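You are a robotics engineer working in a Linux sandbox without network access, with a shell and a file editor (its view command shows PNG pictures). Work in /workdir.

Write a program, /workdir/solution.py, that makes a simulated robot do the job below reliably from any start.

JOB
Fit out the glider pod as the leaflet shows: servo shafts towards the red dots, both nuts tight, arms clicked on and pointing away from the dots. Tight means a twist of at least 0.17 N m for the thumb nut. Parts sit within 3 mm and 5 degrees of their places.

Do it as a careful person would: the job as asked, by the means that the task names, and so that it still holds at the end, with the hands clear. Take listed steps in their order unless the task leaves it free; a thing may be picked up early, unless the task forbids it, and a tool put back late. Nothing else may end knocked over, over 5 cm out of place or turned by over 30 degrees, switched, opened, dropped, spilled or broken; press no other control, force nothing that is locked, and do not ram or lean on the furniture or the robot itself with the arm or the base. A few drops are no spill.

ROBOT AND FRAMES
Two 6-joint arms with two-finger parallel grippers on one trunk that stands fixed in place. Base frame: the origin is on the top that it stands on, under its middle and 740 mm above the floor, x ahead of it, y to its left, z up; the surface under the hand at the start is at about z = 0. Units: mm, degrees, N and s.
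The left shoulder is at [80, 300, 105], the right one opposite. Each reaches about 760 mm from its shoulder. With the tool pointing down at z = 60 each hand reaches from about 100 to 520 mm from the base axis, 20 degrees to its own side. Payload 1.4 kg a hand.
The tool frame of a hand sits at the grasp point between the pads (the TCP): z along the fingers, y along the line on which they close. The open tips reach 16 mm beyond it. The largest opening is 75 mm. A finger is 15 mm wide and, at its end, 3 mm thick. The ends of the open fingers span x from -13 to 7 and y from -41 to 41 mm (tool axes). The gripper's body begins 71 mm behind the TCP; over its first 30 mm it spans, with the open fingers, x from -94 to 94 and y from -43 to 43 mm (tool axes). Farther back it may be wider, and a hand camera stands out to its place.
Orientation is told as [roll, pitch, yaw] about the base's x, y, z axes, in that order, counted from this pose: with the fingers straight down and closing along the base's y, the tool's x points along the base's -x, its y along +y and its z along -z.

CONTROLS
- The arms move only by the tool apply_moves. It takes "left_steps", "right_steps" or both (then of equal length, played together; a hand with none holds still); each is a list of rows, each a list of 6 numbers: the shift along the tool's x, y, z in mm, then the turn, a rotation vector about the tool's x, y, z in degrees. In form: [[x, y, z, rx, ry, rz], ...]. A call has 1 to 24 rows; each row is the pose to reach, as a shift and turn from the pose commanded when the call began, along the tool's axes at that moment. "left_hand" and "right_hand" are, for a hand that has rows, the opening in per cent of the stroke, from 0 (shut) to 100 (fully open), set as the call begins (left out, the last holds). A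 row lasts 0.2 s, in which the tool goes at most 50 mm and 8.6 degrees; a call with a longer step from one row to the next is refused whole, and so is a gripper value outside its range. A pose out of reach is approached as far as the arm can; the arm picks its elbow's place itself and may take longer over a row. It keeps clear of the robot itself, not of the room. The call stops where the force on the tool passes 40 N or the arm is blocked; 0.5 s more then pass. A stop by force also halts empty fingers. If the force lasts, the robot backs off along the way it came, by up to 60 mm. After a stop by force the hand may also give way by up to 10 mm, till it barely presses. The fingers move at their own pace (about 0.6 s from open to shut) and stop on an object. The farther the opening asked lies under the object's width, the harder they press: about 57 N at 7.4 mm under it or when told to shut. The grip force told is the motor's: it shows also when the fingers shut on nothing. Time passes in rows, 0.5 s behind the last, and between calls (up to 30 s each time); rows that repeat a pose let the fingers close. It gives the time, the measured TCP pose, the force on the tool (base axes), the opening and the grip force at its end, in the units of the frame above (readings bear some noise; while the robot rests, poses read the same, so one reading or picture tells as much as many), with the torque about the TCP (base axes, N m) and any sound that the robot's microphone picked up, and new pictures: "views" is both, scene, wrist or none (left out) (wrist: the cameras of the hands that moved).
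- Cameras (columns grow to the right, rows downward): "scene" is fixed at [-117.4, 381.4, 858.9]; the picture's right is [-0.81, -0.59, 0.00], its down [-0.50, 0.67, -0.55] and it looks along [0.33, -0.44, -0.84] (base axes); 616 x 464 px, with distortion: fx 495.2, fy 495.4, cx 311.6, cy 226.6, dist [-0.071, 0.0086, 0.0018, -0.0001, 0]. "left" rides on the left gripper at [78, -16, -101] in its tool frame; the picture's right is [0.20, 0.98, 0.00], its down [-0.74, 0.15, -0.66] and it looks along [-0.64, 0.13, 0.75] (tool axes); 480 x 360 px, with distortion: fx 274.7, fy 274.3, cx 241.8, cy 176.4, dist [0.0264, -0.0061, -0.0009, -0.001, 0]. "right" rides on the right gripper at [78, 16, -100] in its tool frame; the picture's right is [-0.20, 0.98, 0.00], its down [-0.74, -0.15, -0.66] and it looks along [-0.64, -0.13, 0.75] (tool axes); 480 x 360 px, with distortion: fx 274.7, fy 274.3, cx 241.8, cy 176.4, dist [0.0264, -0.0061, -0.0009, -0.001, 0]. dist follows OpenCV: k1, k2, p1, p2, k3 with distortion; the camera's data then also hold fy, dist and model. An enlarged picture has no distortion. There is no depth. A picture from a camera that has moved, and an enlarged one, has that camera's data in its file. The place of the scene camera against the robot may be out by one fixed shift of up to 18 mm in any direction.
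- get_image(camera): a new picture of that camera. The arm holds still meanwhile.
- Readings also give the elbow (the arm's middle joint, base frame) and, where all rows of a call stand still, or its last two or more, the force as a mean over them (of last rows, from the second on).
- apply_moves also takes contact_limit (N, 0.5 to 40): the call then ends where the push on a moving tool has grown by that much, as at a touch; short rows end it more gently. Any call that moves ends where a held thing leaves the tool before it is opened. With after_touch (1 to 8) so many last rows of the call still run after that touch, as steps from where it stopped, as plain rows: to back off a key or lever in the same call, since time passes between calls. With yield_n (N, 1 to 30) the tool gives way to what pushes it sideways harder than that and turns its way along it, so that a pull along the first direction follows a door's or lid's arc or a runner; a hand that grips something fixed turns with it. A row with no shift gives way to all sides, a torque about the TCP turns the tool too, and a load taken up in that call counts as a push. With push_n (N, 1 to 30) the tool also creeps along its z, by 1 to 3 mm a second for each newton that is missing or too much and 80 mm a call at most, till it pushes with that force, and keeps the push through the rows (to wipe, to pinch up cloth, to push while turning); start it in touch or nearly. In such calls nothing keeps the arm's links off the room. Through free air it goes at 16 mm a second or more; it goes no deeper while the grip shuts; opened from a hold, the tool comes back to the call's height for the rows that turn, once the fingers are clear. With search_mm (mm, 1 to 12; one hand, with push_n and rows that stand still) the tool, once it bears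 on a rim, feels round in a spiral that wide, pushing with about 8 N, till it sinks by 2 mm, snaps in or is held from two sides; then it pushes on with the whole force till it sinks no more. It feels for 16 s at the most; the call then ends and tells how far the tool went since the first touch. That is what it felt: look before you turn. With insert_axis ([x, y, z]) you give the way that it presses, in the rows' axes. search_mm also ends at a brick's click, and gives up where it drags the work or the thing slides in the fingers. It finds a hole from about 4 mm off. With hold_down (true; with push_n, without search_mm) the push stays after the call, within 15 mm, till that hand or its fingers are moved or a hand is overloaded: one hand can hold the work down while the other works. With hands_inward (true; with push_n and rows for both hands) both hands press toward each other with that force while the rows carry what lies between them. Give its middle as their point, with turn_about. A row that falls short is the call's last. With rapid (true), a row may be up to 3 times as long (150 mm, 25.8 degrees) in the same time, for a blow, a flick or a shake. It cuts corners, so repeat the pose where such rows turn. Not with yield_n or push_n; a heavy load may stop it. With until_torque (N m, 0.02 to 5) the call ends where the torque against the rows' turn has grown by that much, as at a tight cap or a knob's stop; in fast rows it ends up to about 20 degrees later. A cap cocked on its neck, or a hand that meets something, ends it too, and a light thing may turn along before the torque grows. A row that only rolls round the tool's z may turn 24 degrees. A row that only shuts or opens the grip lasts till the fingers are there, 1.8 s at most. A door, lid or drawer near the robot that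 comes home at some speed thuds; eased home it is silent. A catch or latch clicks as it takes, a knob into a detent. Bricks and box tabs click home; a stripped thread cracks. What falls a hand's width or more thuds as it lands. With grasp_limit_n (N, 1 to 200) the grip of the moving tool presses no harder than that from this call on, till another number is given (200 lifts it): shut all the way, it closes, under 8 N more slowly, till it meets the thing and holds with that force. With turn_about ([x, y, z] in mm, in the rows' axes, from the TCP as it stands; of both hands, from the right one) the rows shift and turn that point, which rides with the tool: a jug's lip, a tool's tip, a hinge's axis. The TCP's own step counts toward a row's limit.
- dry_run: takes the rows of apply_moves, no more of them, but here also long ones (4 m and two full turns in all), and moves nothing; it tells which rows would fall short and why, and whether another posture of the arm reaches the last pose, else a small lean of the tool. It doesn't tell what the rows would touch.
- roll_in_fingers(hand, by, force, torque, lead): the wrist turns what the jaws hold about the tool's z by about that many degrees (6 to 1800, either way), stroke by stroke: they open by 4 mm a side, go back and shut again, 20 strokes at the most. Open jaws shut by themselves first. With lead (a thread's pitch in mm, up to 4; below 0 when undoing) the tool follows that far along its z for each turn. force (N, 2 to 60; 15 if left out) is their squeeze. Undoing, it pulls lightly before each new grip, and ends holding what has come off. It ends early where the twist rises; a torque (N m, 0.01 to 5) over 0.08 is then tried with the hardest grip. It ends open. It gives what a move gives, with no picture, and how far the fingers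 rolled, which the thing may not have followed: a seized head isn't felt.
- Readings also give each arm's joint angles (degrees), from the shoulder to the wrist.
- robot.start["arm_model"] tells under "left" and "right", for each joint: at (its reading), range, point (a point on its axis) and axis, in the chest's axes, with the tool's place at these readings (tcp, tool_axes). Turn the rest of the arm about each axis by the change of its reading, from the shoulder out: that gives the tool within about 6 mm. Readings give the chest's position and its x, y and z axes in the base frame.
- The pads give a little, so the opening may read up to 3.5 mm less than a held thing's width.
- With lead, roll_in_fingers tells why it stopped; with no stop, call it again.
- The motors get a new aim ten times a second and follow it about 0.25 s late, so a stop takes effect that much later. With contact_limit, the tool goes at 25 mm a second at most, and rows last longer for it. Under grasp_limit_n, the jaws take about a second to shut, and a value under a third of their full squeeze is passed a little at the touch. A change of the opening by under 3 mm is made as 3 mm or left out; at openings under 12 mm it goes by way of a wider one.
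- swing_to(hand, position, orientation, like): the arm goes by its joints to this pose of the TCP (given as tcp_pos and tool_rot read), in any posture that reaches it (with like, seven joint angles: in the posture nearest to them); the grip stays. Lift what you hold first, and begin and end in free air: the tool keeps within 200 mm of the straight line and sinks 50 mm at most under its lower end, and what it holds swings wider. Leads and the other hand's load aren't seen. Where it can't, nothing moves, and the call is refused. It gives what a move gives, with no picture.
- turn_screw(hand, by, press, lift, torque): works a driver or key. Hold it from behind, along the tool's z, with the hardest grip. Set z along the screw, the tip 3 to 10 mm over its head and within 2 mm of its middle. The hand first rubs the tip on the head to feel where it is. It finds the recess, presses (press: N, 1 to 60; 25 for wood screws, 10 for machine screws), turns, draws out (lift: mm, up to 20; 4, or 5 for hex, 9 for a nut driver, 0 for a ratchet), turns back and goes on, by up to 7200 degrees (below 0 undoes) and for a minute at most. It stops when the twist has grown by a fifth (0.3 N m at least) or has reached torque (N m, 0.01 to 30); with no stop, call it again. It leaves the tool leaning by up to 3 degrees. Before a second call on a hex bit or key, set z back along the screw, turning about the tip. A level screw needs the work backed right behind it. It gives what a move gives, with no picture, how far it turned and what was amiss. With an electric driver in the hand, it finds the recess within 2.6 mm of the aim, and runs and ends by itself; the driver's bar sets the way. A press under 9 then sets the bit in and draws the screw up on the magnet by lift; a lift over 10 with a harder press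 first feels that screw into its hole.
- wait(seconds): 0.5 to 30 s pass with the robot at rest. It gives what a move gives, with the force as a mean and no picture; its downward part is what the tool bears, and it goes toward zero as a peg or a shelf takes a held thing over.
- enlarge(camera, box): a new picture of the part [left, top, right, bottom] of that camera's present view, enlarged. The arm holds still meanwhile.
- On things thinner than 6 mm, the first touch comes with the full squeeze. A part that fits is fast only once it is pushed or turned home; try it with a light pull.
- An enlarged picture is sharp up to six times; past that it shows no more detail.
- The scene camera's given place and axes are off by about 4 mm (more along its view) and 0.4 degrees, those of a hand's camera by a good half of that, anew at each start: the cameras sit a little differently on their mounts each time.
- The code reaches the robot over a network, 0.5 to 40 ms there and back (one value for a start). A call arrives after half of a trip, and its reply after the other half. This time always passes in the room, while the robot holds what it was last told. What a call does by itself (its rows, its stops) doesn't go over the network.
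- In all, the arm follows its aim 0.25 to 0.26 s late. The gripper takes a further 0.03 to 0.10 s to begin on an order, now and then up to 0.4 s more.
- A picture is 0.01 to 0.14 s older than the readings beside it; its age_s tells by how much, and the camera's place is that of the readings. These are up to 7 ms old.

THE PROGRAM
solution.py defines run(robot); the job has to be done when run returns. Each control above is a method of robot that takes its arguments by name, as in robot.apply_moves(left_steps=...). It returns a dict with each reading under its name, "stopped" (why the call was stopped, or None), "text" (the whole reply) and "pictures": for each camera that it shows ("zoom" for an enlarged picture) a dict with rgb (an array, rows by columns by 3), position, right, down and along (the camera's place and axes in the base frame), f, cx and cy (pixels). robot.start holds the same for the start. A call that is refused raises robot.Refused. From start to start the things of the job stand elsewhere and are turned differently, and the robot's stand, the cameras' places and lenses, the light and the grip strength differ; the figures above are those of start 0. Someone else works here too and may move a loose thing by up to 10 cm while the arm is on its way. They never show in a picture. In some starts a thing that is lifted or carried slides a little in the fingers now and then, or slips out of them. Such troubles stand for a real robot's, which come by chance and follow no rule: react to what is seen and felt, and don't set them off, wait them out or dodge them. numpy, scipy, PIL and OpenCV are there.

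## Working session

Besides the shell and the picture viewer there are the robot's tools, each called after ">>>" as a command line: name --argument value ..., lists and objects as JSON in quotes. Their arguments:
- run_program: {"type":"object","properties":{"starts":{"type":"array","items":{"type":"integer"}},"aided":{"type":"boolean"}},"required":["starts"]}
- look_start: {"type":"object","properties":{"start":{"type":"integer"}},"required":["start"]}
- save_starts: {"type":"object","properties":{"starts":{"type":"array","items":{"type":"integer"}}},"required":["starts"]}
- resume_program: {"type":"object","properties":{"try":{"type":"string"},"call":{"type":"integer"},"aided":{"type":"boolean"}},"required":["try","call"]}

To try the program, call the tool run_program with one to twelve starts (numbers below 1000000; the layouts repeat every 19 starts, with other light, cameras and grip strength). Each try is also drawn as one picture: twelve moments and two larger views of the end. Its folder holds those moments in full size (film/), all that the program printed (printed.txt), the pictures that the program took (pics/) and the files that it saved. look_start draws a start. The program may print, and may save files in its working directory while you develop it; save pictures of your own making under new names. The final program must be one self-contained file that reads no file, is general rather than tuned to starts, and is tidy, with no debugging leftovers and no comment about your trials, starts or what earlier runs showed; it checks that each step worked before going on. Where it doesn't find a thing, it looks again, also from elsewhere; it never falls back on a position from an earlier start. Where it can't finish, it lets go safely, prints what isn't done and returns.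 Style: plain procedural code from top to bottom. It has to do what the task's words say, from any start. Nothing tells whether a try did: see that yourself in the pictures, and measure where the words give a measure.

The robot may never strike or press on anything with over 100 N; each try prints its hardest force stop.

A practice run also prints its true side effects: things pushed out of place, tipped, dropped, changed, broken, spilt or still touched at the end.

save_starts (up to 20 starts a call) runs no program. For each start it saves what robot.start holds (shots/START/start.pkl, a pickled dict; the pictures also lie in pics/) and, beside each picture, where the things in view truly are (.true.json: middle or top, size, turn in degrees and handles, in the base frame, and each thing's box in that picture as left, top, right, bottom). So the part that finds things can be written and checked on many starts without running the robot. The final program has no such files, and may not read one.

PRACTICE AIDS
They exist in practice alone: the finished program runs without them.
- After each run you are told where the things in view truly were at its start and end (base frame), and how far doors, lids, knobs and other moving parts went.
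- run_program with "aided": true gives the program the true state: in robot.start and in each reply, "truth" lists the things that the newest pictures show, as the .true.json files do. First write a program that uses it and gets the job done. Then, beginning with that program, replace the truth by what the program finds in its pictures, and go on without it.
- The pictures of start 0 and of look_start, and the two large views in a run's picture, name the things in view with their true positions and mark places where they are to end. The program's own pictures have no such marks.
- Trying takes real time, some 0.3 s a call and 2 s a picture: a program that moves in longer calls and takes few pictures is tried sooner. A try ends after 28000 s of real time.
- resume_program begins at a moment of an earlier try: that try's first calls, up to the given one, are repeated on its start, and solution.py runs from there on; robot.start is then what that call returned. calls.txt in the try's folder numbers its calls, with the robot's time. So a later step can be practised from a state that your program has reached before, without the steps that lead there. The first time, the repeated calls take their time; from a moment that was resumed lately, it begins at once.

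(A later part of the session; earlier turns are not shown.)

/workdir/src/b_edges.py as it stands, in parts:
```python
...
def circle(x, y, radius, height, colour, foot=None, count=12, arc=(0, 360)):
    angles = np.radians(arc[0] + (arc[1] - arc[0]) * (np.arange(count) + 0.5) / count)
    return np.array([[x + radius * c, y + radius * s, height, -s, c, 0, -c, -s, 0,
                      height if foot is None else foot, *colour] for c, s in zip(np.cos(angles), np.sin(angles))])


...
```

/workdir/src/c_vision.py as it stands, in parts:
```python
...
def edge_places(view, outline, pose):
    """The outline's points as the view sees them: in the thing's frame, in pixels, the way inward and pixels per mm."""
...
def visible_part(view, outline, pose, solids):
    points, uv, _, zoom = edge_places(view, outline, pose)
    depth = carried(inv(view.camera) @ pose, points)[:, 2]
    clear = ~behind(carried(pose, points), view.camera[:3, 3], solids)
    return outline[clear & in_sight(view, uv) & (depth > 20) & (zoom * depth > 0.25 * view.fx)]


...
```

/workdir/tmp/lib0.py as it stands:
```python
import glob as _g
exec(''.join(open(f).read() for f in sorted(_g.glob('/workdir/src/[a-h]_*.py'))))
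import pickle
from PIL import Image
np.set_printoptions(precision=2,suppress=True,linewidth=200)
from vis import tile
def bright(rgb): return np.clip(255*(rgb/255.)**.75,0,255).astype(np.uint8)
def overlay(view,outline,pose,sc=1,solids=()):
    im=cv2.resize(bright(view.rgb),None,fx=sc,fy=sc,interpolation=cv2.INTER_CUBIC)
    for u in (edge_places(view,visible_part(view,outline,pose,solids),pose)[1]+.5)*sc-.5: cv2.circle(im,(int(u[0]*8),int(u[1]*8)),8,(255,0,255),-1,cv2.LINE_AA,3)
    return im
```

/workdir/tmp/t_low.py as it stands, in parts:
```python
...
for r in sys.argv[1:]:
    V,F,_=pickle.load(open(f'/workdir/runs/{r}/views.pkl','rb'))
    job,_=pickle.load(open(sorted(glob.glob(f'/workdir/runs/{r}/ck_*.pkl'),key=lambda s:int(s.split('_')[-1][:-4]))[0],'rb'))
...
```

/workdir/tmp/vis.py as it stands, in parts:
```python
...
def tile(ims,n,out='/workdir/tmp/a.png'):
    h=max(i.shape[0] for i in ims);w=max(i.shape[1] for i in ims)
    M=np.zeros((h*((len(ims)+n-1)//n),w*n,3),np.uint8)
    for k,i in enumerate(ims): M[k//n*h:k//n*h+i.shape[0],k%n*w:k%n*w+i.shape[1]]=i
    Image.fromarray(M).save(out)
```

>>> run_program --starts '[112,114,116,117,121,123,140,141,143,144,146,148]'

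```text
start 112: the program ran to its end; ended at 1621 s after 1537 calls; force stops 0; side effects: none; picture: runs/025_start112/film.png
truly, at the start (base frame, mm): standard servo middle [256.0, 293.0, 23.0], turned 45.0 degrees; standard servo middle [258.0, 108.0, 23.0], turned 21.0 degrees; standard servo middle [320.0, 121.0, 23.0], turned -161.0 degrees; clamp frame middle [314.0, -85.0, 18.0], turned -90.0 degrees; receiver battery middle [290.0, 211.0, 15.0], turned -170.0 degrees; servo arm middle [286.0, -243.0, 21.0], turned -90.0 degrees; thumb nut middle [121.0, -199.0, 7.0], turned -40.0 degrees; thumb nut middle [129.0, -355.0, 7.0], turned 127.0 degrees; top spar middle [294.0, 343.0, 15.0], turned 0.0 degrees; top spar middle [294.0, 374.0, 15.0], turned 0.0 degrees; trailing edge strip middle [294.0, 405.0, 18.0], turned 0.0 degrees; leading edge strip middle [294.0, 436.0, 20.0], turned 0.0 degrees; slotted spar middle [294.0, 467.0, 19.0], turned 0.0 degrees; slotted spar middle [294.0, 498.0, 19.0], turned 0.0 degrees; glider leaflet middle [527.0, 70.0, 133.0], turned -96.0 degrees
truly, at the end (base frame, mm): standard servo middle [185.0, 0.0, 53.0], turned -90.0 degrees; standard servo middle [185.0, 45.0, 53.0], turned -90.0 degrees; standard servo middle [185.0, -45.0, 53.0], turned -90.0 degrees; clamp frame middle [186.0, 0.0, 60.0], turned -90.0 degrees; receiver battery middle [290.0, 211.0, 15.0], turned -170.0 degrees; servo arm middle [234.0, -243.0, 21.0], turned -90.0 degrees; servo arm middle [286.0, -243.0, 21.0], turned -90.0 degrees; thumb nut middle [185.0, -90.0, 69.0], turned -20.0 degrees; thumb nut middle [129.0, -355.0, 7.0], turned 127.0 degrees; top spar middle [294.0, 374.0, 15.0], turned 0.0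 degrees; trailing edge strip middle [294.0, 405.0, 18.0], turned 0.0 degrees; top spar middle [294.0, 343.0, 15.0], turned 0.0 degrees; leading edge strip middle [294.0, 436.0, 20.0], turned 0.0 degrees; slotted spar middle [294.0, 467.0, 19.0], turned 0.0 degrees; slotted spar middle [294.0, 498.0, 19.0], turned 0.0 degrees; wing joiner rod middle [367.0, 625.0, 24.0], turned -90.0 degrees
Stopped: the nut doesn't go into its place. Not fitted: nut (1), arm (3), battery (1).

start 114: the program ran to its end; ended at 1204 s after 1075 calls; force stops 0; side effects: none; picture: runs/025_start114/film.png
truly, at the start (base frame, mm): standard servo middle [398.0, -132.0, 23.0], turned -71.0 degrees; standard servo middle [329.0, 180.0, 23.0], turned -80.0 degrees; clamp frame middle [314.0, -85.0, 18.0], turned -90.0 degrees; receiver battery middle [245.0, 281.0, 15.0], turned -135.0 degrees; servo arm middle [182.0, -243.0, 21.0], turned -90.0 degrees; servo arm middle [234.0, -243.0, 21.0], turned -90.0 degrees; servo arm middle [286.0, -243.0, 21.0], turned -90.0 degrees; thumb nut middle [404.0, -300.0, 7.0], turned 134.0 degrees; thumb nut middle [226.0, -365.0, 7.0], turned -72.0 degrees; top spar middle [294.0, 343.0, 15.0], turned 0.0 degrees; top spar middle [294.0, 374.0, 15.0], turned 0.0 degrees; trailing edge strip middle [294.0, 405.0, 18.0], turned 0.0 degrees; leading edge strip middle [294.0, 436.0, 20.0], turned 0.0 degrees; slotted spar middle [294.0, 467.0, 19.0], turned 0.0 degrees; slotted spar middle [294.0, 498.0, 19.0], turned 0.0 degrees; glider leaflet middle [543.0, -30.0, 133.0], turned -90.0 degrees
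truly, at the end (base frame, mm): standard servo middle [185.0, 45.0, 53.0], turned -90.0 degrees; standard servo middle [185.0, -45.0, 53.0], turned -90.0 degrees; standard servo middle [185.0, 0.0, 53.0], turned -90.0 degrees; clamp frame middle [186.0, 0.0, 60.0], turned -90.0 degrees; receiver battery middle [185.0, 152.0, 57.0], turned 90.0 degrees; servo arm middle [185.0, 46.0, 76.0], turned -91.0 degrees; servo arm middle [185.0, -45.0, 76.0], turned -91.0 degrees; servo arm middle [185.0, 0.0, 76.0], turned -90.0 degrees; thumb nut middle [185.0, -90.0, 69.0], turned -145.0 degrees; thumb nut middle [185.0, 90.0, 69.0], turned 87.0 degrees; top spar middle [294.0, 374.0, 15.0], turned 0.0 degrees; trailing edge strip middle [294.0, 405.0, 18.0], turned 0.0 degrees; top spar middle [294.0, 343.0, 15.0], turned 0.0 degrees; leading edge strip middle [294.0, 436.0, 20.0], turned 0.0 degrees; slotted spar middle [294.0, 467.0, 19.0], turned 0.0 degrees; slotted spar middle [294.0, 498.0, 19.0], turned 0.0 degrees
The pod is fitted out.

start 116: the program ran to its end; ended at 1500 s after 1591 calls; force stops 0; side effects: none; picture: runs/025_start116/film.png
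truly, at the start (base frame, mm): standard servo middle [388.0, 82.0, 23.0], turned 47.0 degrees; standard servo middle [323.0, 241.0, 23.0], turned -85.0 degrees; standard servo middle [341.0, -197.0, 23.0], turned -41.0 degrees; clamp frame middle [414.0, -85.0, 18.0], turned -90.0 degrees; receiver battery middle [511.0, 268.0, 15.0], turned -158.0 degrees; servo arm middle [282.0, -243.0, 21.0], turned -90.0 degrees; servo arm middle [334.0, -243.0, 21.0], turned -90.0 degrees; servo arm middle [386.0, -243.0, 21.0], turned -90.0 degrees; thumb nut middle [191.0, -229.0, 7.0], turned 152.0 degrees; thumb nut middle [472.0, -175.0, 7.0], turned -85.0 degrees; top spar middle [394.0, 343.0, 15.0], turned 0.0 degrees; top spar middle [394.0, 374.0, 15.0], turned 0.0 degrees; trailing edge strip middle [394.0, 405.0, 18.0], turned 0.0 degrees; leading edge strip middle [394.0, 436.0, 20.0], turned 0.0 degrees; slotted spar middle [394.0, 467.0, 19.0], turned 0.0 degrees; slotted spar middle [394.0, 498.0, 19.0], turned 0.0 degrees
truly, at the end (base frame, mm): standard servo middle [285.0, 45.0, 53.0], turned -90.0 degrees; standard servo middle [285.0, 0.0, 53.0], turned -90.0 degrees; standard servo middle [285.0, -45.0, 53.0], turned -90.0 degrees; clamp frame middle [285.0, -1.0, 60.0], turned -90.0 degrees; receiver battery middle [285.0, 153.0, 57.0], turned 90.0 degrees; servo arm middle [284.0, 45.0, 76.0], turned -91.0 degrees; servo arm middle [284.0, 0.0, 76.0], turned -89.0 degrees; servo arm middle [285.0, -45.0, 76.0], turned -90.0 degrees; thumb nut middle [285.0, -90.0, 69.0], turned -173.0 degrees; thumb nut middle [285.0, 90.0, 69.0], turned -172.0 degrees; top spar middle [394.0, 374.0, 15.0], turned 0.0 degrees; top spar middle [394.0, 343.0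, 15.0], turned 0.0 degrees; trailing edge strip middle [394.0, 405.0, 18.0], turned 0.0 degrees; leading edge strip middle [394.0, 436.0, 20.0], turned 0.0 degrees; slotted spar middle [394.0, 467.0, 19.0], turned 0.0 degrees; slotted spar middle [394.0, 498.0, 19.0], turned 0.0 degrees
The pod is fitted out.

start 117: the program ran to its end; ended at 1179 s after 995 calls; force stops 0; side effects: none; picture: runs/025_start117/film.png
truly, at the start (base frame, mm): standard servo middle [152.0, 159.0, 23.0], turned -113.0 degrees; standard servo middle [307.0, 97.0, 23.0], turned 35.0 degrees; standard servo middle [401.0, -82.0, 23.0], turned 45.0 degrees; clamp frame middle [314.0, -185.0, 18.0], turned -90.0 degrees; receiver battery middle [289.0, -37.0, 15.0], turned 66.0 degrees; servo arm middle [182.0, -343.0, 21.0], turned -90.0 degrees; servo arm middle [234.0, -343.0, 21.0], turned -90.0 degrees; servo arm middle [286.0, -343.0, 21.0], turned -90.0 degrees; thumb nut middle [241.0, -278.0, 7.0], turned -135.0 degrees; thumb nut middle [380.0, -350.0, 7.0], turned -139.0 degrees; trailing edge strip middle [294.0, 305.0, 18.0], turned 0.0 degrees; top spar middle [294.0, 274.0, 15.0], turned 0.0 degrees; leading edge strip middle [294.0, 336.0, 20.0], turned 0.0 degrees; top spar middle [294.0, 243.0, 15.0], turned 0.0 degrees; slotted spar middle [294.0, 367.0, 19.0], turned 0.0 degrees; slotted spar middle [294.0, 398.0, 19.0], turned 0.0 degrees
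truly, at the end (base frame, mm): standard servo middle [185.0, -55.0, 53.0], turned -90.0 degrees; standard servo middle [185.0, -100.0, 53.0], turned -90.0 degrees; standard servo middle [185.0, -145.0, 53.0], turned -90.0 degrees; clamp frame middle [185.0, -99.0, 60.0], turned 90.0 degrees; receiver battery middle [185.0, 53.0, 57.0], turned 90.0 degrees; servo arm middle [184.0, -54.0, 76.0], turned -92.0 degrees; servo arm middle [184.0, -100.0, 76.0], turned -89.0 degrees; servo arm middle [184.0, -145.0, 76.0], turned -89.0 degrees; thumb nut middle [185.0, -10.0, 69.0], turned -60.0 degrees; thumb nut middle [185.0, -190.0, 69.0], turned -94.0 degrees; slotted spar middle [294.0, 367.0, 19.0], turned 0.0 degrees; slotted spar middle [294.0, 398.0, 19.0], turned 0.0 degrees; leading edge strip middle [294.0, 336.0, 20.0], turned 0.0 degrees; trailing edge strip middle [294.0, 305.0, 18.0], turned 0.0 degrees; top spar middle [294.0, 274.0, 15.0], turned 0.0 degrees; top spar middle [294.0, 243.0, 15.0], turned 0.0 degrees
The pod is fitted out.

start 121: the program ran to its end; ended at 1175 s after 902 calls; force stops 0; side effects: none; picture: runs/025_start121/film.png
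truly, at the start (base frame, mm): standard servo middle [303.0, 262.0, 23.0], turned -162.0 degrees; standard servo middle [482.0, 133.0, 23.0], turned -111.0 degrees; standard servo middle [389.0, 95.0, 23.0], turned -35.0 degrees; clamp frame middle [414.0, -85.0, 18.0], turned -90.0 degrees; servo arm middle [282.0, -243.0, 21.0], turned -90.0 degrees; servo arm middle [334.0, -243.0, 21.0], turned -90.0 degrees; servo arm middle [386.0, -243.0, 21.0], turned -90.0 degrees; thumb nut middle [496.0, -155.0, 7.0], turned -139.0 degrees; thumb nut middle [357.0, -166.0, 7.0], turned -6.0 degrees; top spar middle [394.0, 343.0, 15.0], turned 0.0 degrees; top spar middle [394.0, 374.0, 15.0], turned 0.0 degrees; trailing edge strip middle [394.0, 405.0, 18.0], turned 0.0 degrees; leading edge strip middle [394.0, 436.0, 20.0], turned 0.0 degrees; slotted spar middle [394.0, 467.0, 19.0], turned 0.0 degrees; slotted spar middle [394.0, 498.0, 19.0], turned 0.0 degrees; wing joiner rod middle [467.0, 625.0, 24.0], turned -90.0 degrees
truly, at the end (base frame, mm): standard servo middle [285.0, 45.0, 53.0], turned -90.0 degrees; standard servo middle [285.0, -45.0, 53.0], turned -90.0 degrees; standard servo middle [285.0, 0.0, 53.0], turned -90.0 degrees; clamp frame middle [285.0, 1.0, 60.0], turned -90.0 degrees; receiver battery middle [284.0, 152.0, 57.0], turned 90.0 degrees; servo arm middle [285.0, 45.0, 76.0], turned -90.0 degrees; servo arm middle [284.0, 0.0, 76.0], turned -89.0 degrees; thumb nut middle [285.0, 90.0, 69.0], turned 100.0 degrees; top spar middle [394.0, 374.0, 15.0], turned 0.0 degrees; trailing edge strip middle [394.0, 405.0, 18.0], turned 0.0 degrees; top spar middle [394.0, 343.0, 15.0], turned 0.0 degrees; leading edge strip middle [394.0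, 436.0, 20.0], turned 0.0 degrees; slotted spar middle [394.0, 467.0, 19.0], turned 0.0 degrees; slotted spar middle [394.0, 498.0, 19.0], turned 0.0 degrees; wing joiner rod middle [467.0, 625.0, 24.0], turned -90.0 degrees; locating rod middle [501.0, 625.0, 23.0], turned -90.0 degrees
The pod is fitted out.

start 123: the program ran to its end; ended at 1247 s after 1184 calls; force stops 0; side effects: none; picture: runs/025_start123/film.png
truly, at the start (base frame, mm): standard servo middle [529.0, 341.0, 23.0], turned -118.0 degrees; standard servo middle [430.0, 380.0, 23.0], turned 89.0 degrees; standard servo middle [406.0, 174.0, 23.0], turned -73.0 degrees; clamp frame middle [414.0, 15.0, 18.0], turned -90.0 degrees; receiver battery middle [493.0, 171.0, 15.0], turned 129.0 degrees; servo arm middle [282.0, -143.0, 21.0], turned -90.0 degrees; servo arm middle [334.0, -143.0, 21.0], turned -90.0 degrees; servo arm middle [386.0, -143.0, 21.0], turned -90.0 degrees; thumb nut middle [352.0, -281.0, 7.0], turned 131.0 degrees; thumb nut middle [488.0, -92.0, 7.0], turned 81.0 degrees; top spar middle [394.0, 443.0, 15.0], turned 0.0 degrees; top spar middle [394.0, 474.0, 15.0], turned 0.0 degrees; trailing edge strip middle [394.0, 505.0, 18.0], turned 0.0 degrees; leading edge strip middle [394.0, 536.0, 20.0], turned 0.0 degrees; slotted spar middle [394.0, 567.0, 19.0], turned 0.0 degrees; slotted spar middle [394.0, 598.0, 19.0], turned 0.0 degrees
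truly, at the end (base frame, mm): standard servo middle [285.0, 100.0, 53.0], turned -90.0 degrees; standard servo middle [285.0, 145.0, 53.0], turned -90.0 degrees; standard servo middle [285.0, 55.0, 53.0], turned -90.0 degrees; clamp frame middle [285.0, 100.0, 60.0], turned -90.0 degrees; receiver battery middle [285.0, 252.0, 57.0], turned 90.0 degrees; servo arm middle [285.0, 145.0, 76.0], turned -91.0 degrees; servo arm middle [285.0, 100.0, 76.0], turned -89.0 degrees; servo arm middle [285.0, 55.0, 76.0], turned -89.0 degrees; thumb nut middle [285.0, 190.0, 69.0], turned -95.0 degrees; thumb nut middle [285.0, 10.0, 69.0], turned 17.0 degrees; top spar middle [394.0, 443.0, 15.0], turned 0.0 degrees; top spar middle [394.0, 474.0, 15.0], turned 0.0 degrees; trailing edge strip middle [394.0, 505.0, 18.0], turned 0.0 degrees; leading edge strip middle [394.0, 536.0, 20.0], turned 0.0 degrees; slotted spar middle [394.0, 567.0, 19.0], turned 0.0 degrees; slotted spar middle [394.0, 598.0, 19.0], turned 0.0 degrees
The pod is fitted out.

start 140: the program ran to its end; ended at 1106 s after 892 calls; force stops 0; side effects: none; picture: runs/025_start140/film.png
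truly, at the start (base frame, mm): standard servo middle [303.0, 262.0, 23.0], turned -162.0 degrees; standard servo middle [482.0, 133.0, 23.0], turned -111.0 degrees; standard servo middle [389.0, 95.0, 23.0], turned -35.0 degrees; clamp frame middle [414.0, -85.0, 18.0], turned -90.0 degrees; receiver battery middle [496.0, -5.0, 15.0], turned -110.0 degrees; servo arm middle [282.0, -243.0, 21.0], turned -90.0 degrees; servo arm middle [334.0, -243.0, 21.0], turned -90.0 degrees; servo arm middle [386.0, -243.0, 21.0], turned -90.0 degrees; thumb nut middle [496.0, -155.0, 7.0], turned -139.0 degrees; thumb nut middle [357.0, -166.0, 7.0], turned -6.0 degrees; top spar middle [394.0, 343.0, 15.0], turned 0.0 degrees; top spar middle [394.0, 374.0, 15.0], turned 0.0 degrees; trailing edge strip middle [394.0, 405.0, 18.0], turned 0.0 degrees; leading edge strip middle [394.0, 436.0, 20.0], turned 0.0 degrees; slotted spar middle [394.0, 467.0, 19.0], turned 0.0 degrees; slotted spar middle [394.0, 498.0, 19.0], turned 0.0 degrees
truly, at the end (base frame, mm): standard servo middle [285.0, 45.0, 53.0], turned -90.0 degrees; standard servo middle [285.0, -45.0, 53.0], turned -90.0 degrees; standard servo middle [285.0, 0.0, 53.0], turned -90.0 degrees; clamp frame middle [286.0, 0.0, 60.0], turned -90.0 degrees; receiver battery middle [285.0, 153.0, 57.0], turned -90.0 degrees; servo arm middle [285.0, 45.0, 76.0], turned -90.0 degrees; servo arm middle [285.0, 1.0, 76.0], turned -92.0 degrees; servo arm middle [285.0, -45.0, 76.0], turned -91.0 degrees; thumb nut middle [285.0, 90.0, 69.0], turned -9.0 degrees; thumb nut middle [285.0, -90.0, 69.0], turned -59.0 degrees; top spar middle [394.0, 374.0, 15.0], turned 0.0 degrees; trailing edge strip middle [394.0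, 405.0, 18.0], turned 0.0 degrees; top spar middle [394.0, 343.0, 15.0], turned 0.0 degrees; leading edge strip middle [394.0, 436.0, 20.0], turned 0.0 degrees
The pod is fitted out.

start 141: the program ran to its end; ended at 1124 s after 1140 calls; force stops 0; side effects: none; picture: runs/025_start141/film.png
truly, at the start (base frame, mm): standard servo middle [490.0, -164.0, 23.0], turned -151.0 degrees; standard servo middle [367.0, 82.0, 23.0], turned 112.0 degrees; standard servo middle [461.0, 178.0, 23.0], turned -161.0 degrees; clamp frame middle [414.0, -185.0, 18.0], turned -90.0 degrees; receiver battery middle [482.0, -291.0, 15.0], turned -88.0 degrees; servo arm middle [282.0, -343.0, 21.0], turned -90.0 degrees; servo arm middle [334.0, -343.0, 21.0], turned -90.0 degrees; servo arm middle [386.0, -343.0, 21.0], turned -90.0 degrees; thumb nut middle [104.0, -134.0, 7.0], turned 0.0 degrees; trailing edge strip middle [394.0, 305.0, 18.0], turned 0.0 degrees; top spar middle [394.0, 274.0, 15.0], turned 0.0 degrees; leading edge strip middle [394.0, 336.0, 20.0], turned 0.0 degrees; top spar middle [394.0, 243.0, 15.0], turned 0.0 degrees; slotted spar middle [394.0, 367.0, 19.0], turned 0.0 degrees; slotted spar middle [394.0, 398.0, 19.0], turned 0.0 degrees; wing joiner rod middle [467.0, 525.0, 24.0], turned -90.0 degrees
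truly, at the end (base frame, mm): standard servo middle [285.0, -145.0, 53.0], turned -90.0 degrees; standard servo middle [285.0, -100.0, 53.0], turned -90.0 degrees; standard servo middle [285.0, -55.0, 53.0], turned -90.0 degrees; clamp frame middle [285.0, -100.0, 60.0], turned -90.0 degrees; receiver battery middle [286.0, 51.0, 57.0], turned -90.0 degrees; servo arm middle [285.0, -55.0, 76.0], turned -91.0 degrees; servo arm middle [285.0, -145.0, 76.0], turned -91.0 degrees; servo arm middle [285.0, -100.0, 76.0], turned -90.0 degrees; thumb nut middle [285.0, -190.0, 69.0], turned 16.0 degrees; thumb nut middle [285.0, -10.0, 69.0], turned -73.0 degrees; slotted spar middle [394.0, 367.0, 19.0], turned 0.0 degrees; leading edge strip middle [394.0, 336.0, 20.0], turned 0.0 degrees; slotted spar middle [394.0, 398.0, 19.0], turned 0.0 degrees; trailing edge strip middle [394.0, 305.0, 18.0], turned 0.0 degrees; top spar middle [394.0, 274.0, 15.0], turned 0.0 degrees; top spar middle [394.0, 243.0, 15.0], turned 0.0 degrees
The pod is fitted out.

start 143: the program ran to its end; ended at 1247 s after 1267 calls; force stops 0; side effects: none; picture: runs/025_start143/film.png
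truly, at the start (base frame, mm): standard servo middle [350.0, 331.0, 23.0], turned -117.0 degrees; standard servo middle [397.0, 216.0, 23.0], turned 125.0 degrees; standard servo middle [546.0, 315.0, 23.0], turned -169.0 degrees; clamp frame middle [414.0, -35.0, 18.0], turned -90.0 degrees; receiver battery middle [267.0, 314.0, 15.0], turned -20.0 degrees; servo arm middle [282.0, -193.0, 21.0], turned -90.0 degrees; servo arm middle [334.0, -193.0, 21.0], turned -90.0 degrees; servo arm middle [386.0, -193.0, 21.0], turned -90.0 degrees; thumb nut middle [475.0, -190.0, 7.0], turned -93.0 degrees; top spar middle [394.0, 393.0, 15.0], turned 0.0 degrees; top spar middle [394.0, 424.0, 15.0], turned 0.0 degrees; trailing edge strip middle [394.0, 455.0, 18.0], turned 0.0 degrees; leading edge strip middle [394.0, 486.0, 20.0], turned 0.0 degrees; slotted spar middle [394.0, 517.0, 19.0], turned 0.0 degrees; slotted spar middle [394.0, 548.0, 19.0], turned 0.0 degrees; glider leaflet middle [626.0, 37.0, 133.0], turned -89.0 degrees
truly, at the end (base frame, mm): standard servo middle [285.0, 5.0, 53.0], turned -90.0 degrees; standard servo middle [285.0, 95.0, 53.0], turned -90.0 degrees; standard servo middle [285.0, 50.0, 53.0], turned -90.0 degrees; clamp frame middle [285.0, 51.0, 60.0], turned -90.0 degrees; receiver battery middle [285.0, 202.0, 57.0], turned -89.0 degrees; servo arm middle [285.0, 95.0, 76.0], turned -89.0 degrees; servo arm middle [285.0, 50.0, 76.0], turned -89.0 degrees; servo arm middle [285.0, 5.0, 76.0], turned -90.0 degrees; thumb nut middle [285.0, 140.0, 69.0], turned -180.0 degrees; thumb nut middle [285.0, -40.0, 69.0], turned -68.0 degrees; top spar middle [394.0, 393.0, 15.0], turned 0.0 degrees; top spar middle [394.0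, 424.0, 15.0], turned 0.0 degrees; trailing edge strip middle [394.0, 455.0, 18.0], turned 0.0 degrees; leading edge strip middle [394.0, 486.0, 20.0], turned 0.0 degrees; slotted spar middle [394.0, 517.0, 19.0], turned 0.0 degrees; slotted spar middle [394.0, 548.0, 19.0], turned 0.0 degrees
The pod is fitted out.

start 144: the program ran to its end; ended at 1139 s after 822 calls; force stops 0; side effects: none; picture: runs/025_start144/film.png
truly, at the start (base frame, mm): standard servo middle [355.0, 378.0, 23.0], turned -128.0 degrees; standard servo middle [438.0, 341.0, 23.0], turned -5.0 degrees; standard servo middle [472.0, 127.0, 23.0], turned 4.0 degrees; clamp frame middle [414.0, 15.0, 18.0], turned -90.0 degrees; receiver battery middle [391.0, 184.0, 15.0], turned -105.0 degrees; servo arm middle [282.0, -143.0, 21.0], turned -90.0 degrees; servo arm middle [334.0, -143.0, 21.0], turned -90.0 degrees; servo arm middle [386.0, -143.0, 21.0], turned -90.0 degrees; thumb nut middle [335.0, -179.0, 15.0], turned -165.0 degrees; thumb nut middle [353.0, -8.0, 7.0], turned -139.0 degrees; top spar middle [394.0, 443.0, 15.0], turned 0.0 degrees; top spar middle [394.0, 474.0, 15.0], turned 0.0 degrees; trailing edge strip middle [394.0, 505.0, 18.0], turned 0.0 degrees; leading edge strip middle [394.0, 536.0, 20.0], turned 0.0 degrees; slotted spar middle [394.0, 567.0, 19.0], turned 0.0 degrees; glider leaflet middle [654.0, 115.0, 133.0], turned -90.0 degrees
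truly, at the end (base frame, mm): standard servo middle [285.0, 55.0, 53.0], turned -90.0 degrees; standard servo middle [285.0, 145.0, 53.0], turned -90.0 degrees; standard servo middle [285.0, 100.0, 53.0], turned -90.0 degrees; clamp frame middle [285.0, 100.0, 60.0], turned -90.0 degrees; receiver battery middle [285.0, 252.0, 57.0], turned 90.0 degrees; servo arm middle [285.0, 145.0, 76.0], turned -90.0 degrees; servo arm middle [285.0, 100.0, 76.0], turned -91.0 degrees; servo arm middle [285.0, 55.0, 76.0], turned -89.0 degrees; thumb nut middle [285.0, 10.0, 69.0], turned 124.0 degrees; thumb nut middle [285.0, 190.0, 69.0], turned 169.0 degrees; top spar middle [394.0, 443.0, 15.0], turned 0.0 degrees; top spar middle [394.0, 474.0, 15.0], turned 0.0 degrees; trailing edge strip middle [394.0, 505.0, 18.0], turned 0.0 degrees; leading edge strip middle [394.0, 536.0, 20.0], turned 0.0 degrees; slotted spar middle [394.0, 567.0, 19.0], turned 0.0 degrees; slotted spar middle [394.0, 598.0, 19.0], turned 0.0 degrees
The pod is fitted out.

start 146: the program ran to its end; ended at 1257 s after 1053 calls; force stops 0; side effects: none; picture: runs/025_start146/film.png
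truly, at the start (base frame, mm): standard servo middle [323.0, 294.0, 23.0], turned 1.0 degrees; standard servo middle [389.0, 197.0, 23.0], turned -15.0 degrees; clamp frame middle [414.0, -35.0, 18.0], turned -90.0 degrees; receiver battery middle [452.0, 181.0, 15.0], turned 108.0 degrees; servo arm middle [282.0, -193.0, 21.0], turned -90.0 degrees; servo arm middle [334.0, -193.0, 21.0], turned -90.0 degrees; servo arm middle [386.0, -193.0, 21.0], turned -90.0 degrees; thumb nut middle [411.0, -247.0, 15.0], turned 14.0 degrees; thumb nut middle [336.0, -123.0, 7.0], turned 151.0 degrees; top spar middle [394.0, 393.0, 15.0], turned 0.0 degrees; top spar middle [394.0, 424.0, 15.0], turned 0.0 degrees; trailing edge strip middle [394.0, 455.0, 18.0], turned 0.0 degrees; leading edge strip middle [394.0, 486.0, 20.0], turned 0.0 degrees; slotted spar middle [394.0, 517.0, 19.0], turned 0.0 degrees; slotted spar middle [394.0, 548.0, 19.0], turned 0.0 degrees; glider leaflet middle [638.0, 34.0, 133.0], turned -89.0 degrees
truly, at the end (base frame, mm): standard servo middle [285.0, 95.0, 53.0], turned -90.0 degrees; standard servo middle [285.0, 50.0, 53.0], turned -90.0 degrees; standard servo middle [285.0, 5.0, 53.0], turned -90.0 degrees; clamp frame middle [286.0, 50.0, 60.0], turned -90.0 degrees; receiver battery middle [285.0, 203.0, 57.0], turned 90.0 degrees; servo arm middle [285.0, 95.0, 76.0], turned -89.0 degrees; servo arm middle [285.0, 50.0, 76.0], turned -89.0 degrees; servo arm middle [285.0, 5.0, 76.0], turned -89.0 degrees; thumb nut middle [285.0, 140.0, 69.0], turned -96.0 degrees; top spar middle [394.0, 393.0, 15.0], turned 0.0 degrees; top spar middle [394.0, 424.0, 15.0], turned 0.0 degrees; trailing edge strip middle [394.0, 455.0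, 18.0], turned 0.0 degrees; leading edge strip middle [394.0, 486.0, 20.0], turned 0.0 degrees; slotted spar middle [394.0, 517.0, 19.0], turned 0.0 degrees; slotted spar middle [394.0, 548.0, 19.0], turned 0.0 degrees; wing joiner rod middle [467.0, 675.0, 24.0], turned -90.0 degrees
The pod is fitted out.

start 148: the program ran to its end; ended at 525 s after 357 calls; force stops 0; side effects: none; picture: runs/025_start148/film.png
truly, at the start (base frame, mm): standard servo middle [254.0, -94.0, 23.0], turned 7.0 degrees; standard servo middle [390.0, 26.0, 23.0], turned -77.0 degrees; standard servo middle [397.0, -142.0, 23.0], turned 43.0 degrees; clamp frame middle [314.0, -135.0, 18.0], turned -90.0 degrees; receiver battery middle [310.0, 74.0, 15.0], turned -171.0 degrees; servo arm middle [182.0, -293.0, 21.0], turned -90.0 degrees; servo arm middle [234.0, -293.0, 21.0], turned -90.0 degrees; servo arm middle [286.0, -293.0, 21.0], turned -90.0 degrees; thumb nut middle [365.0, -339.0, 7.0], turned -3.0 degrees; thumb nut middle [377.0, -219.0, 7.0], turned 94.0 degrees; top spar middle [294.0, 293.0, 15.0], turned 0.0 degrees; top spar middle [294.0, 324.0, 15.0], turned 0.0 degrees; trailing edge strip middle [294.0, 355.0, 18.0], turned 0.0 degrees; leading edge strip middle [294.0, 386.0, 20.0], turned 0.0 degrees; slotted spar middle [294.0, 417.0, 19.0], turned 0.0 degrees; slotted spar middle [294.0, 448.0, 19.0], turned 0.0 degrees
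truly, at the end (base frame, mm): standard servo middle [249.0, -94.0, 19.0], turned 1.0 degrees; standard servo middle [185.0, -95.0, 53.0], turned -90.0 degrees; standard servo middle [293.0, -89.0, 30.0], turned -166.0 degrees; clamp frame middle [315.0, -132.0, 18.0], turned -90.0 degrees; receiver battery middle [310.0, 74.0, 15.0], turned -171.0 degrees; servo arm middle [182.0, -293.0, 21.0], turned -90.0 degrees; servo arm middle [234.0, -293.0, 21.0], turned -90.0 degrees; servo arm middle [286.0, -293.0, 21.0], turned -90.0 degrees; thumb nut middle [365.0, -339.0, 7.0], turned -3.0 degrees; thumb nut middle [377.0, -219.0, 7.0], turned 94.0 degrees; leading edge strip middle [294.0, 386.0, 20.0], turned 0.0 degrees; trailing edge strip middle [294.0, 355.0, 18.0], turned 0.0 degrees; slotted spar middle [294.0, 417.0, 19.0], turned 0.0 degrees; top spar middle [294.0, 324.0, 15.0], turned 0.0 degrees; slotted spar middle [294.0, 448.0, 19.0], turned 0.0 degrees; top spar middle [294.0, 293.0, 15.0], turned 0.0 degrees
Stopped: no servo is to be found within reach. Not fitted: servo (2), frame (1), nut (2), arm (3), battery (1).
```

```bash
cd /workdir; python tmp/sm.py 025 330 | sed 's/The pod is fitted out.//'
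```

```text
112 Stopped: the nut doesn't go into its place. Not fitted: nut (1), arm (3), battery (1). ::  |s#134L  |s#182L  |s#228L relay  |s#257L  |f#308R  |n#384R/-45 relay PICK!  |n#430R/-24 relay PICK!  |n#483R survey survey  |n#723R/-34 relay PICK! survey survey  |n#818R/-24 relay STOP(#819 the arm was blocked (arm near the robot's body);) PICK! survey survey  |n#902R/-34 relay PICK! survey survey  |n#997R/-24 relay STOP(#998 
114  ::  |s#120L  |s#157L  |s#210R/12  |f#264R  |n#386R g  |n#631R relay  |n#660L g g  |a#833R  |a#882R  |a#933R/-12 re  |b#1029L
116  ::  |s#120R  |s#171L  |s#215L relay  |s#264L  |f#314R  |n#412R LINE! ENTER!  |n#506R LINE! ENTER!  |n#602R LINE! ENTER!  |n#701R LINE! ENTER!  |n#796R LINE! ENTER!  |n#893R LINE! ENTER!  |n#984R IN_PLACE! g  |n#1142R relay PICK!  |n#1157R relay g g  |n#1202L g  |a#1366R  |a#1432R  |a#1484R  |b#1547L/12
117  ::  |s#154R g  |s#220L  |s#268R/12  |f#308R  |n#398R  |n#577R g  |a#752R  |a#810R  |a#867R/-24 re  |b#947L
121  ::  |s#125L/12 g  |s#181L  |s#225L/24  |f#265R  |n#319R  |n#449R/12 relay PICK!  |n#469R/24 relay  |n#496L g  |a#664R  |a#713R  |a#779R  |b#826R/24 LINE! ENTER! STOP(#851 the held thing left the tool; the commanded pose)  |b#862L
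123  ::  |s#118L  |s#154L/12  |s#192L relay  |s#224L  |f#267L  |n#320R g STOP(#342 the held thing left the tool; the commanded pose)  |n#434R g g  |n#656R relay  |n#767L g  |a#927R/12 re  |a#1017R/12  |a#1086L/12  |b#1134L
140  ::  |s#124L/12  |s#171L  |s#226L/34  |f#264R  |n#316R  |n#456R/12 relay g  |n#486L g  |a#664R  |a#718R  |a#781R  |b#840R/24
141  ::  |s#119R g  |s#161L g  |s#219L/12 g  |f#268R  |n#501R  |n#731R g  |a#883R  |a#939R  |a#999R re  |b#1086R
143  ::  |s#119L  |s#156L/24 g g  |s#209L relay  |s#260L/12 relay  |s#306L  |f#356R  |n#488R  |n#723R relay  |n#874L g g  |a#1029R  |a#1090R/12  |a#1146R/12  |b#1215L
144  ::  |s#118L  |s#155L g g  |s#198L  |f#235L g  |n#287R PICK!  |n#302R PICK!  |n#310R  |n#442L g  |a#602R/12  |a#663L/24  |a#720L/24  |b#777L
146  ::  |s#124L  |s#176L/24  |s#242L/12 relay STOP(#262 the held thing left the tool; the commanded pose) survey survey  |s#335L  |f#373R  |n#416R  |n#557R/-12 relay  |n#690L g  |a#840R  |a#901R  |a#951R/12  |b#1002L
148 to be found within reach. Not fitted: servo (2), frame (1), nut (2), arm (3), battery (1). ::  |s#120R STOP(#138 the held thing left the tool; the commanded pose)  |s#148L/12 g  |s#188R/12 PICK! LEANT#217 LEANT#218 LEANT#220 LEANT#221 LEANT#222 LEANT#224 survey survey survey survey survey survey
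```

```bash
cd /workdir && echo ==148; grep -v "find_again sh" runs/025_start148/log.txt | sed -n '4,60p' | cut -c1-210 | grep -v "find_held\|relocate" | head -42
```

```text
==148
  survey right
stock [('pod', 183, -39), ('battery', 313, 78), ('servo', 391, 25), ('servo', 390, -146), ('nut?', 532, -191), ('nut', 349, -343), ('nut', 369, -220), ('arm', 281, -291), ('frame', 308, -132), ('arm', 230, -287
CK 120
WAY #120 servo right 20 0 True [ 389.76 -146.35    1.44] 130.18
    shut dz -1.14 [-0.63  0.98  1.51] 19.00
  #136 pick True  F [ 1.1  0.3 -1.2] M [ 0.03  0.   -0.03] w 19.00 53.60 t 200.70
  low 31 38 48 58 68 78 88 88 88 88 88 88 88 70 70 70 70 70
  #138 apply_moves STOP stopped in row 12 (right hand): the held thing left the tool; the commanded pose is now the measured one stopped in row 12 (right hand): the held thing left the tool; the commanded pose 
  around [ 322.75 -116.98   83.97] [('battery', 313, 78, 4), ('servo', 391, 25, 1), ('nut?', 532, -191, 2), ('nut', 349, -343, -2), ('nut', 369, -220, -2), ('arm', 281, -291, 18), ('frame', 308, -132, 17), ('ar
WAY #148 servo left 20 12 True [390.94  25.42   0.73] 9.79
    shut dz 3.63 [-1.23 -0.27 -2.87] 18.70
    shut dz 1.44 [-0.76 -0.93 -1.41] 19.00
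  #167 pick True  F [-0.6  1.6 -1.6] M [ 0.   -0.05  0.04] w 19.00 53.00 t 240.80
  low 34 34 20 13 13 13 13 13 38 38 43 70 70 70 70 70 70 70 70 70
  #181 lined True [-0.2   0.4   0.32  0.49 -0.14  0.17] F [ 0.8 -2.2 -0.1] M [0.03 0.   0.01] w 19.00 53.30 t 251.30
  #183 enter True [-1.38  0.02 -0.02  0.1  -0.24  0.1 ] F [ 0.7 -1.7  1.4] M [ 0.02  0.   -0.01] w 19.00 53.00 t 255.70
    v48 in_place sh 1.00 124 [ 0.    0.01  0.16 -0.42 -0.58 -0.26]
  in_place True [ 0.    0.01  0.16 -0.42 -0.58 -0.26]
CK 188
WAY #188 servo right 20 12 True [250.16 -87.56   0.54] 94.10
  #194 pick False  F [ 0.9 -0.1  0.2] M [ 0.03  0.   -0.04] w 40.00 0.10 t 272.40
  around [250.16 -87.56   0.54] [('battery', 313, 78, 4), ('nut?', 532, -191, 2), ('nut', 349, -343, -2), ('nut', 369, -220, -2), ('arm', 281, -291, 18), ('frame', 308, -132, 17), ('arm', 230, -287, 19), ('arm'
  #217 apply_moves   left hand out of reach, approached as far as the arm can: row 4 (row 4: the arm would meet the other arm; short by 6.0 mm and 5.0 degrees) | the left forearm leant on something, up to 8 N
  #218 wait   the left forearm leant on something, up to 8 N
  #220 apply_moves   left hand out of reach, approached as far as the arm can: row 2 (row 2: the arm would meet the other arm; short by 5.0 mm and 4.0 degrees) | the left forearm leant on something, up to 6 N
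  #221 apply_moves   left hand out of reach, approached as far as the arm can: row 1 (row 1: the arm would meet the other arm; short by 1.0 mm and 4.0 degrees) | the left forearm leant on something, up to 6 N
  #222 wait   the left forearm leant on something, up to 6 N
  #224 apply_moves   the left forearm leant on something, up to 6 N
  survey left
  survey right
  survey left
  survey right
  survey left
  survey right
END 357
```

```bash
cd /workdir && echo ==116; grep -A22 "WAY #412" runs/025_start116/log.txt | cut -c1-170; echo ==121;  grep -A28 "WAY #826" runs/025_start121/log.txt | cut -c1-170 | tail -22
```

```text
==116
WAY #412 nut right 24 0 True [ 168.04 -209.24   -1.37] 76.01
    v79 find_again sh 0.51 45 [ 1.09  0.22  6.63  0.   -0.   -0.01]
    v79 find_again sh 0.51 45 [ 1.08  0.22  6.64  0.   -0.   -0.01]
    v79 find_again sh 0.53 47 [ 1.06  0.27 -4.39  0.    0.    0.  ]
    v80 find_again sh 0.66 58 [ 1.81 -0.45 -6.24 -0.    0.    0.01]
    v80 find_again sh 0.64 56 [ 1.77 -0.45 -6.18 -0.    0.    0.01]
    v80 find_again sh 0.58 30 [-0.52  0.05  1.07  0.    0.   -0.  ]
    shut dz 0.97 [-0.9   0.2   0.03] 23.60
    v81 find_held sh 0.52 46 [ 0.01 -0.14 -0.    0.   -0.   -0.02]
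  #428 pick True  F [-0.1 -0.3 -1.8] M [-0.01  0.01 -0.04] w 23.60 50.80 t 386.90
  low 14 13 13 13 25 52 70 70 70 76 84 88 88 88 88
    v82 find_held sh 0.47 41 [-0.12 -0.03  0.   -0.    0.   -0.02]
    v82 relocate sh 0.81 251 [-0.09 -0.51  1.17  0.08 -0.76 -0.21]
    v83 find_held sh 0.36 32 [-0.13 -0.06  0.   -0.    0.   -0.03]
    v83 find_held sh 0.36 32 [-0.18 -0.03  0.08 -0.02  1.05 -0.01]
    v83 find_held sh 0.36 32 [-0.16 -0.04  0.06 -0.18  1.07 -0.01]
  #438 lined False [-1.29 -0.27  0.45 -0.27  0.8  -0.2 ] F [ 1.5  0.8 -0.2] M [ 0.    0.04 -0.02] w 23.60 51.40 t 394.20
  #438 enter False [-1.29 -0.27 14.95 -0.27  0.8  -0.2 ] F [ 1.5  0.8 -0.2] M [ 0.    0.04 -0.02] w 23.60 51.40 t 394.20
  low 88 88 88 84 76 70 65 55 13 13 13 13 13 13 14 14 16
    v84 find_held sh 0.51 45 [ 0.07  0.   -0.    0.   -0.    0.02]
    v85 find_again sh 0.66 58 [-1.67  1.03  0.87 -0.    0.   -0.  ]
    v85 find_again sh 0.66 58 [-1.76  1.02  0.99 -0.    0.   -0.  ]
    v85 find_again sh 0.69 61 [-0.3   0.05  0.67 -0.    0.   -0.  ]
==121
    shut dz -1.74 [ 1.12 -0.31  1.62] 28.20
    v125 find_held sh 0.99 95 [ 0.85 -0.   -0.   -0.01 -0.04 -0.01]
  #842 pick True  F [-1.  -1.  -1.9] M [0.01 0.   0.01] w 28.20 58.10 t 1102.20
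  low 70 70 58 58 58 58 31 31 31 17 17 59 70 70 70 89 89 89 89 70 70
    v126 find_held sh 0.42 40 [-1.11  0.51  0.    0.    0.02  0.46]
    v126 find_held sh 0.62 60 [-6.31  0.01  6.7  -0.03 -1.68  0.05]
    v126 find_held sh 0.61 59 [-6.4  -0.    6.82 -0.09 -1.72  0.07]
  #849 lined False [-1.49 -0.05  5.5  -0.04  0.36 -0.12] F [-0.2 -0.5 -2.3] M [-0.02  0.01  0.03] w 28.20 57.80 t 1110.20
  #849 enter False [-1.49 -0.05 23.5  -0.04  0.36 -0.12] F [-0.2 -0.5 -2.3] M [-0.02  0.01  0.03] w 28.20 57.80 t 1110.20
  low 70 88 88 88 88 76 70 69 59 21 17 31 31 31 58 58 58 58 79 79 20
  #851 apply_moves STOP stopped in row 15 (right hand): the held thing left the tool; the commanded pose is now the measured one stopped in row 15 (right hand): the held 
  around [418.01  62.11  39.03] [('battery?', 783, -221, 4), ('battery', 393, 84, 0), ('battery?', 226, 100, -2)]
WAY #862 battery left 29 0 True [392.81  84.06   0.42] 81.05
    v130 find_again sh 0.97 93 [-0.26  2.51 -0.49 -0.   -0.    0.24]
    v130 find_again sh 0.97 93 [-0.26  2.51 -0.49 -0.   -0.    0.24]
    v130 find_again sh 0.97 93 [-0.07  0.31  0.07 -0.   -0.   -0.01]
    v131 find_again sh 1.00 96 [-1.03 -0.06  0.36 -0.   -0.   -0.02]
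    v131 find_again sh 1.00 96 [-1.03 -0.06  0.37 -0.   -0.   -0.02]
    v131 find_again sh 1.00 96 [-0.04  0.12  0.1  -0.   -0.    0.02]
    v131 find_again sh 0.80 77 [ 0.33  0.19 -0.24  0.    0.   -0.04]
    shut dz -0.74 [0.02 0.73 0.67] 28.20
    v132 find_held sh 1.00 96 [-0.8  -0.07 -0.    0.01 -0.01 -0.31]
```

```bash
cd /workdir/tmp && export OMP_NUM_THREADS=1 && cat > ovm.py <<'E'
# ovm.py ncols scale RUN:view[:0|1] ...  overlays logged fits (last fit per view) from several runs
from lib0 import *
import sys,functools
@functools.lru_cache(1)
def load(r): return pickle.load(open(f'/workdir/runs/{r}/views.pkl','rb'))
ims=[]
for a in sys.argv[3:]:
    r,*ij=a.split(':');i,j=(list(map(int,ij))+[-1])[:2];V,F,_=load(r.replace('_','_start'));v=V[i][j];im=bright(v.rgb).copy()
    fs={f['who']:f for f in F if f['view']==i}
    for f,col in zip(fs.values(),[(255,0,255),(0,255,255),(255,128,0)]):
        v.camera=f['cams'][j]
        for u in edge_places(v,visible_part(v,f['outline'],f['guess'],f['solids']),f['pose'])[1]: cv2.circle(im,(int(u[0]*8),int(u[1]*8)),9,col,-1,cv2.LINE_AA,3)
    s=float(sys.argv[2]);im=cv2.resize(im,None,fx=s,fy=s,interpolation=cv2.INTER_AREA)
    cv2.putText(im,a,(3,14),0,0.5,(255,0,255),1);ims.append(im)
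tile(ims,int(sys.argv[1]))
E
grep -o "^    v[0-9]* find_again sh [0-9.]* [0-9]*" ../runs/025_start148/log.txt | tail -4; python ovm.py 3 0.9 025_116:79 025_116:81 025_116:83 025_121:126 025_148:41:0 025_148:49:0
```

```text
    v43 find_again sh 0.92 120
    v43 find_again sh 0.94 122
    v49 find_again sh 0.06 8
    v49 find_again sh 0.08 11
```

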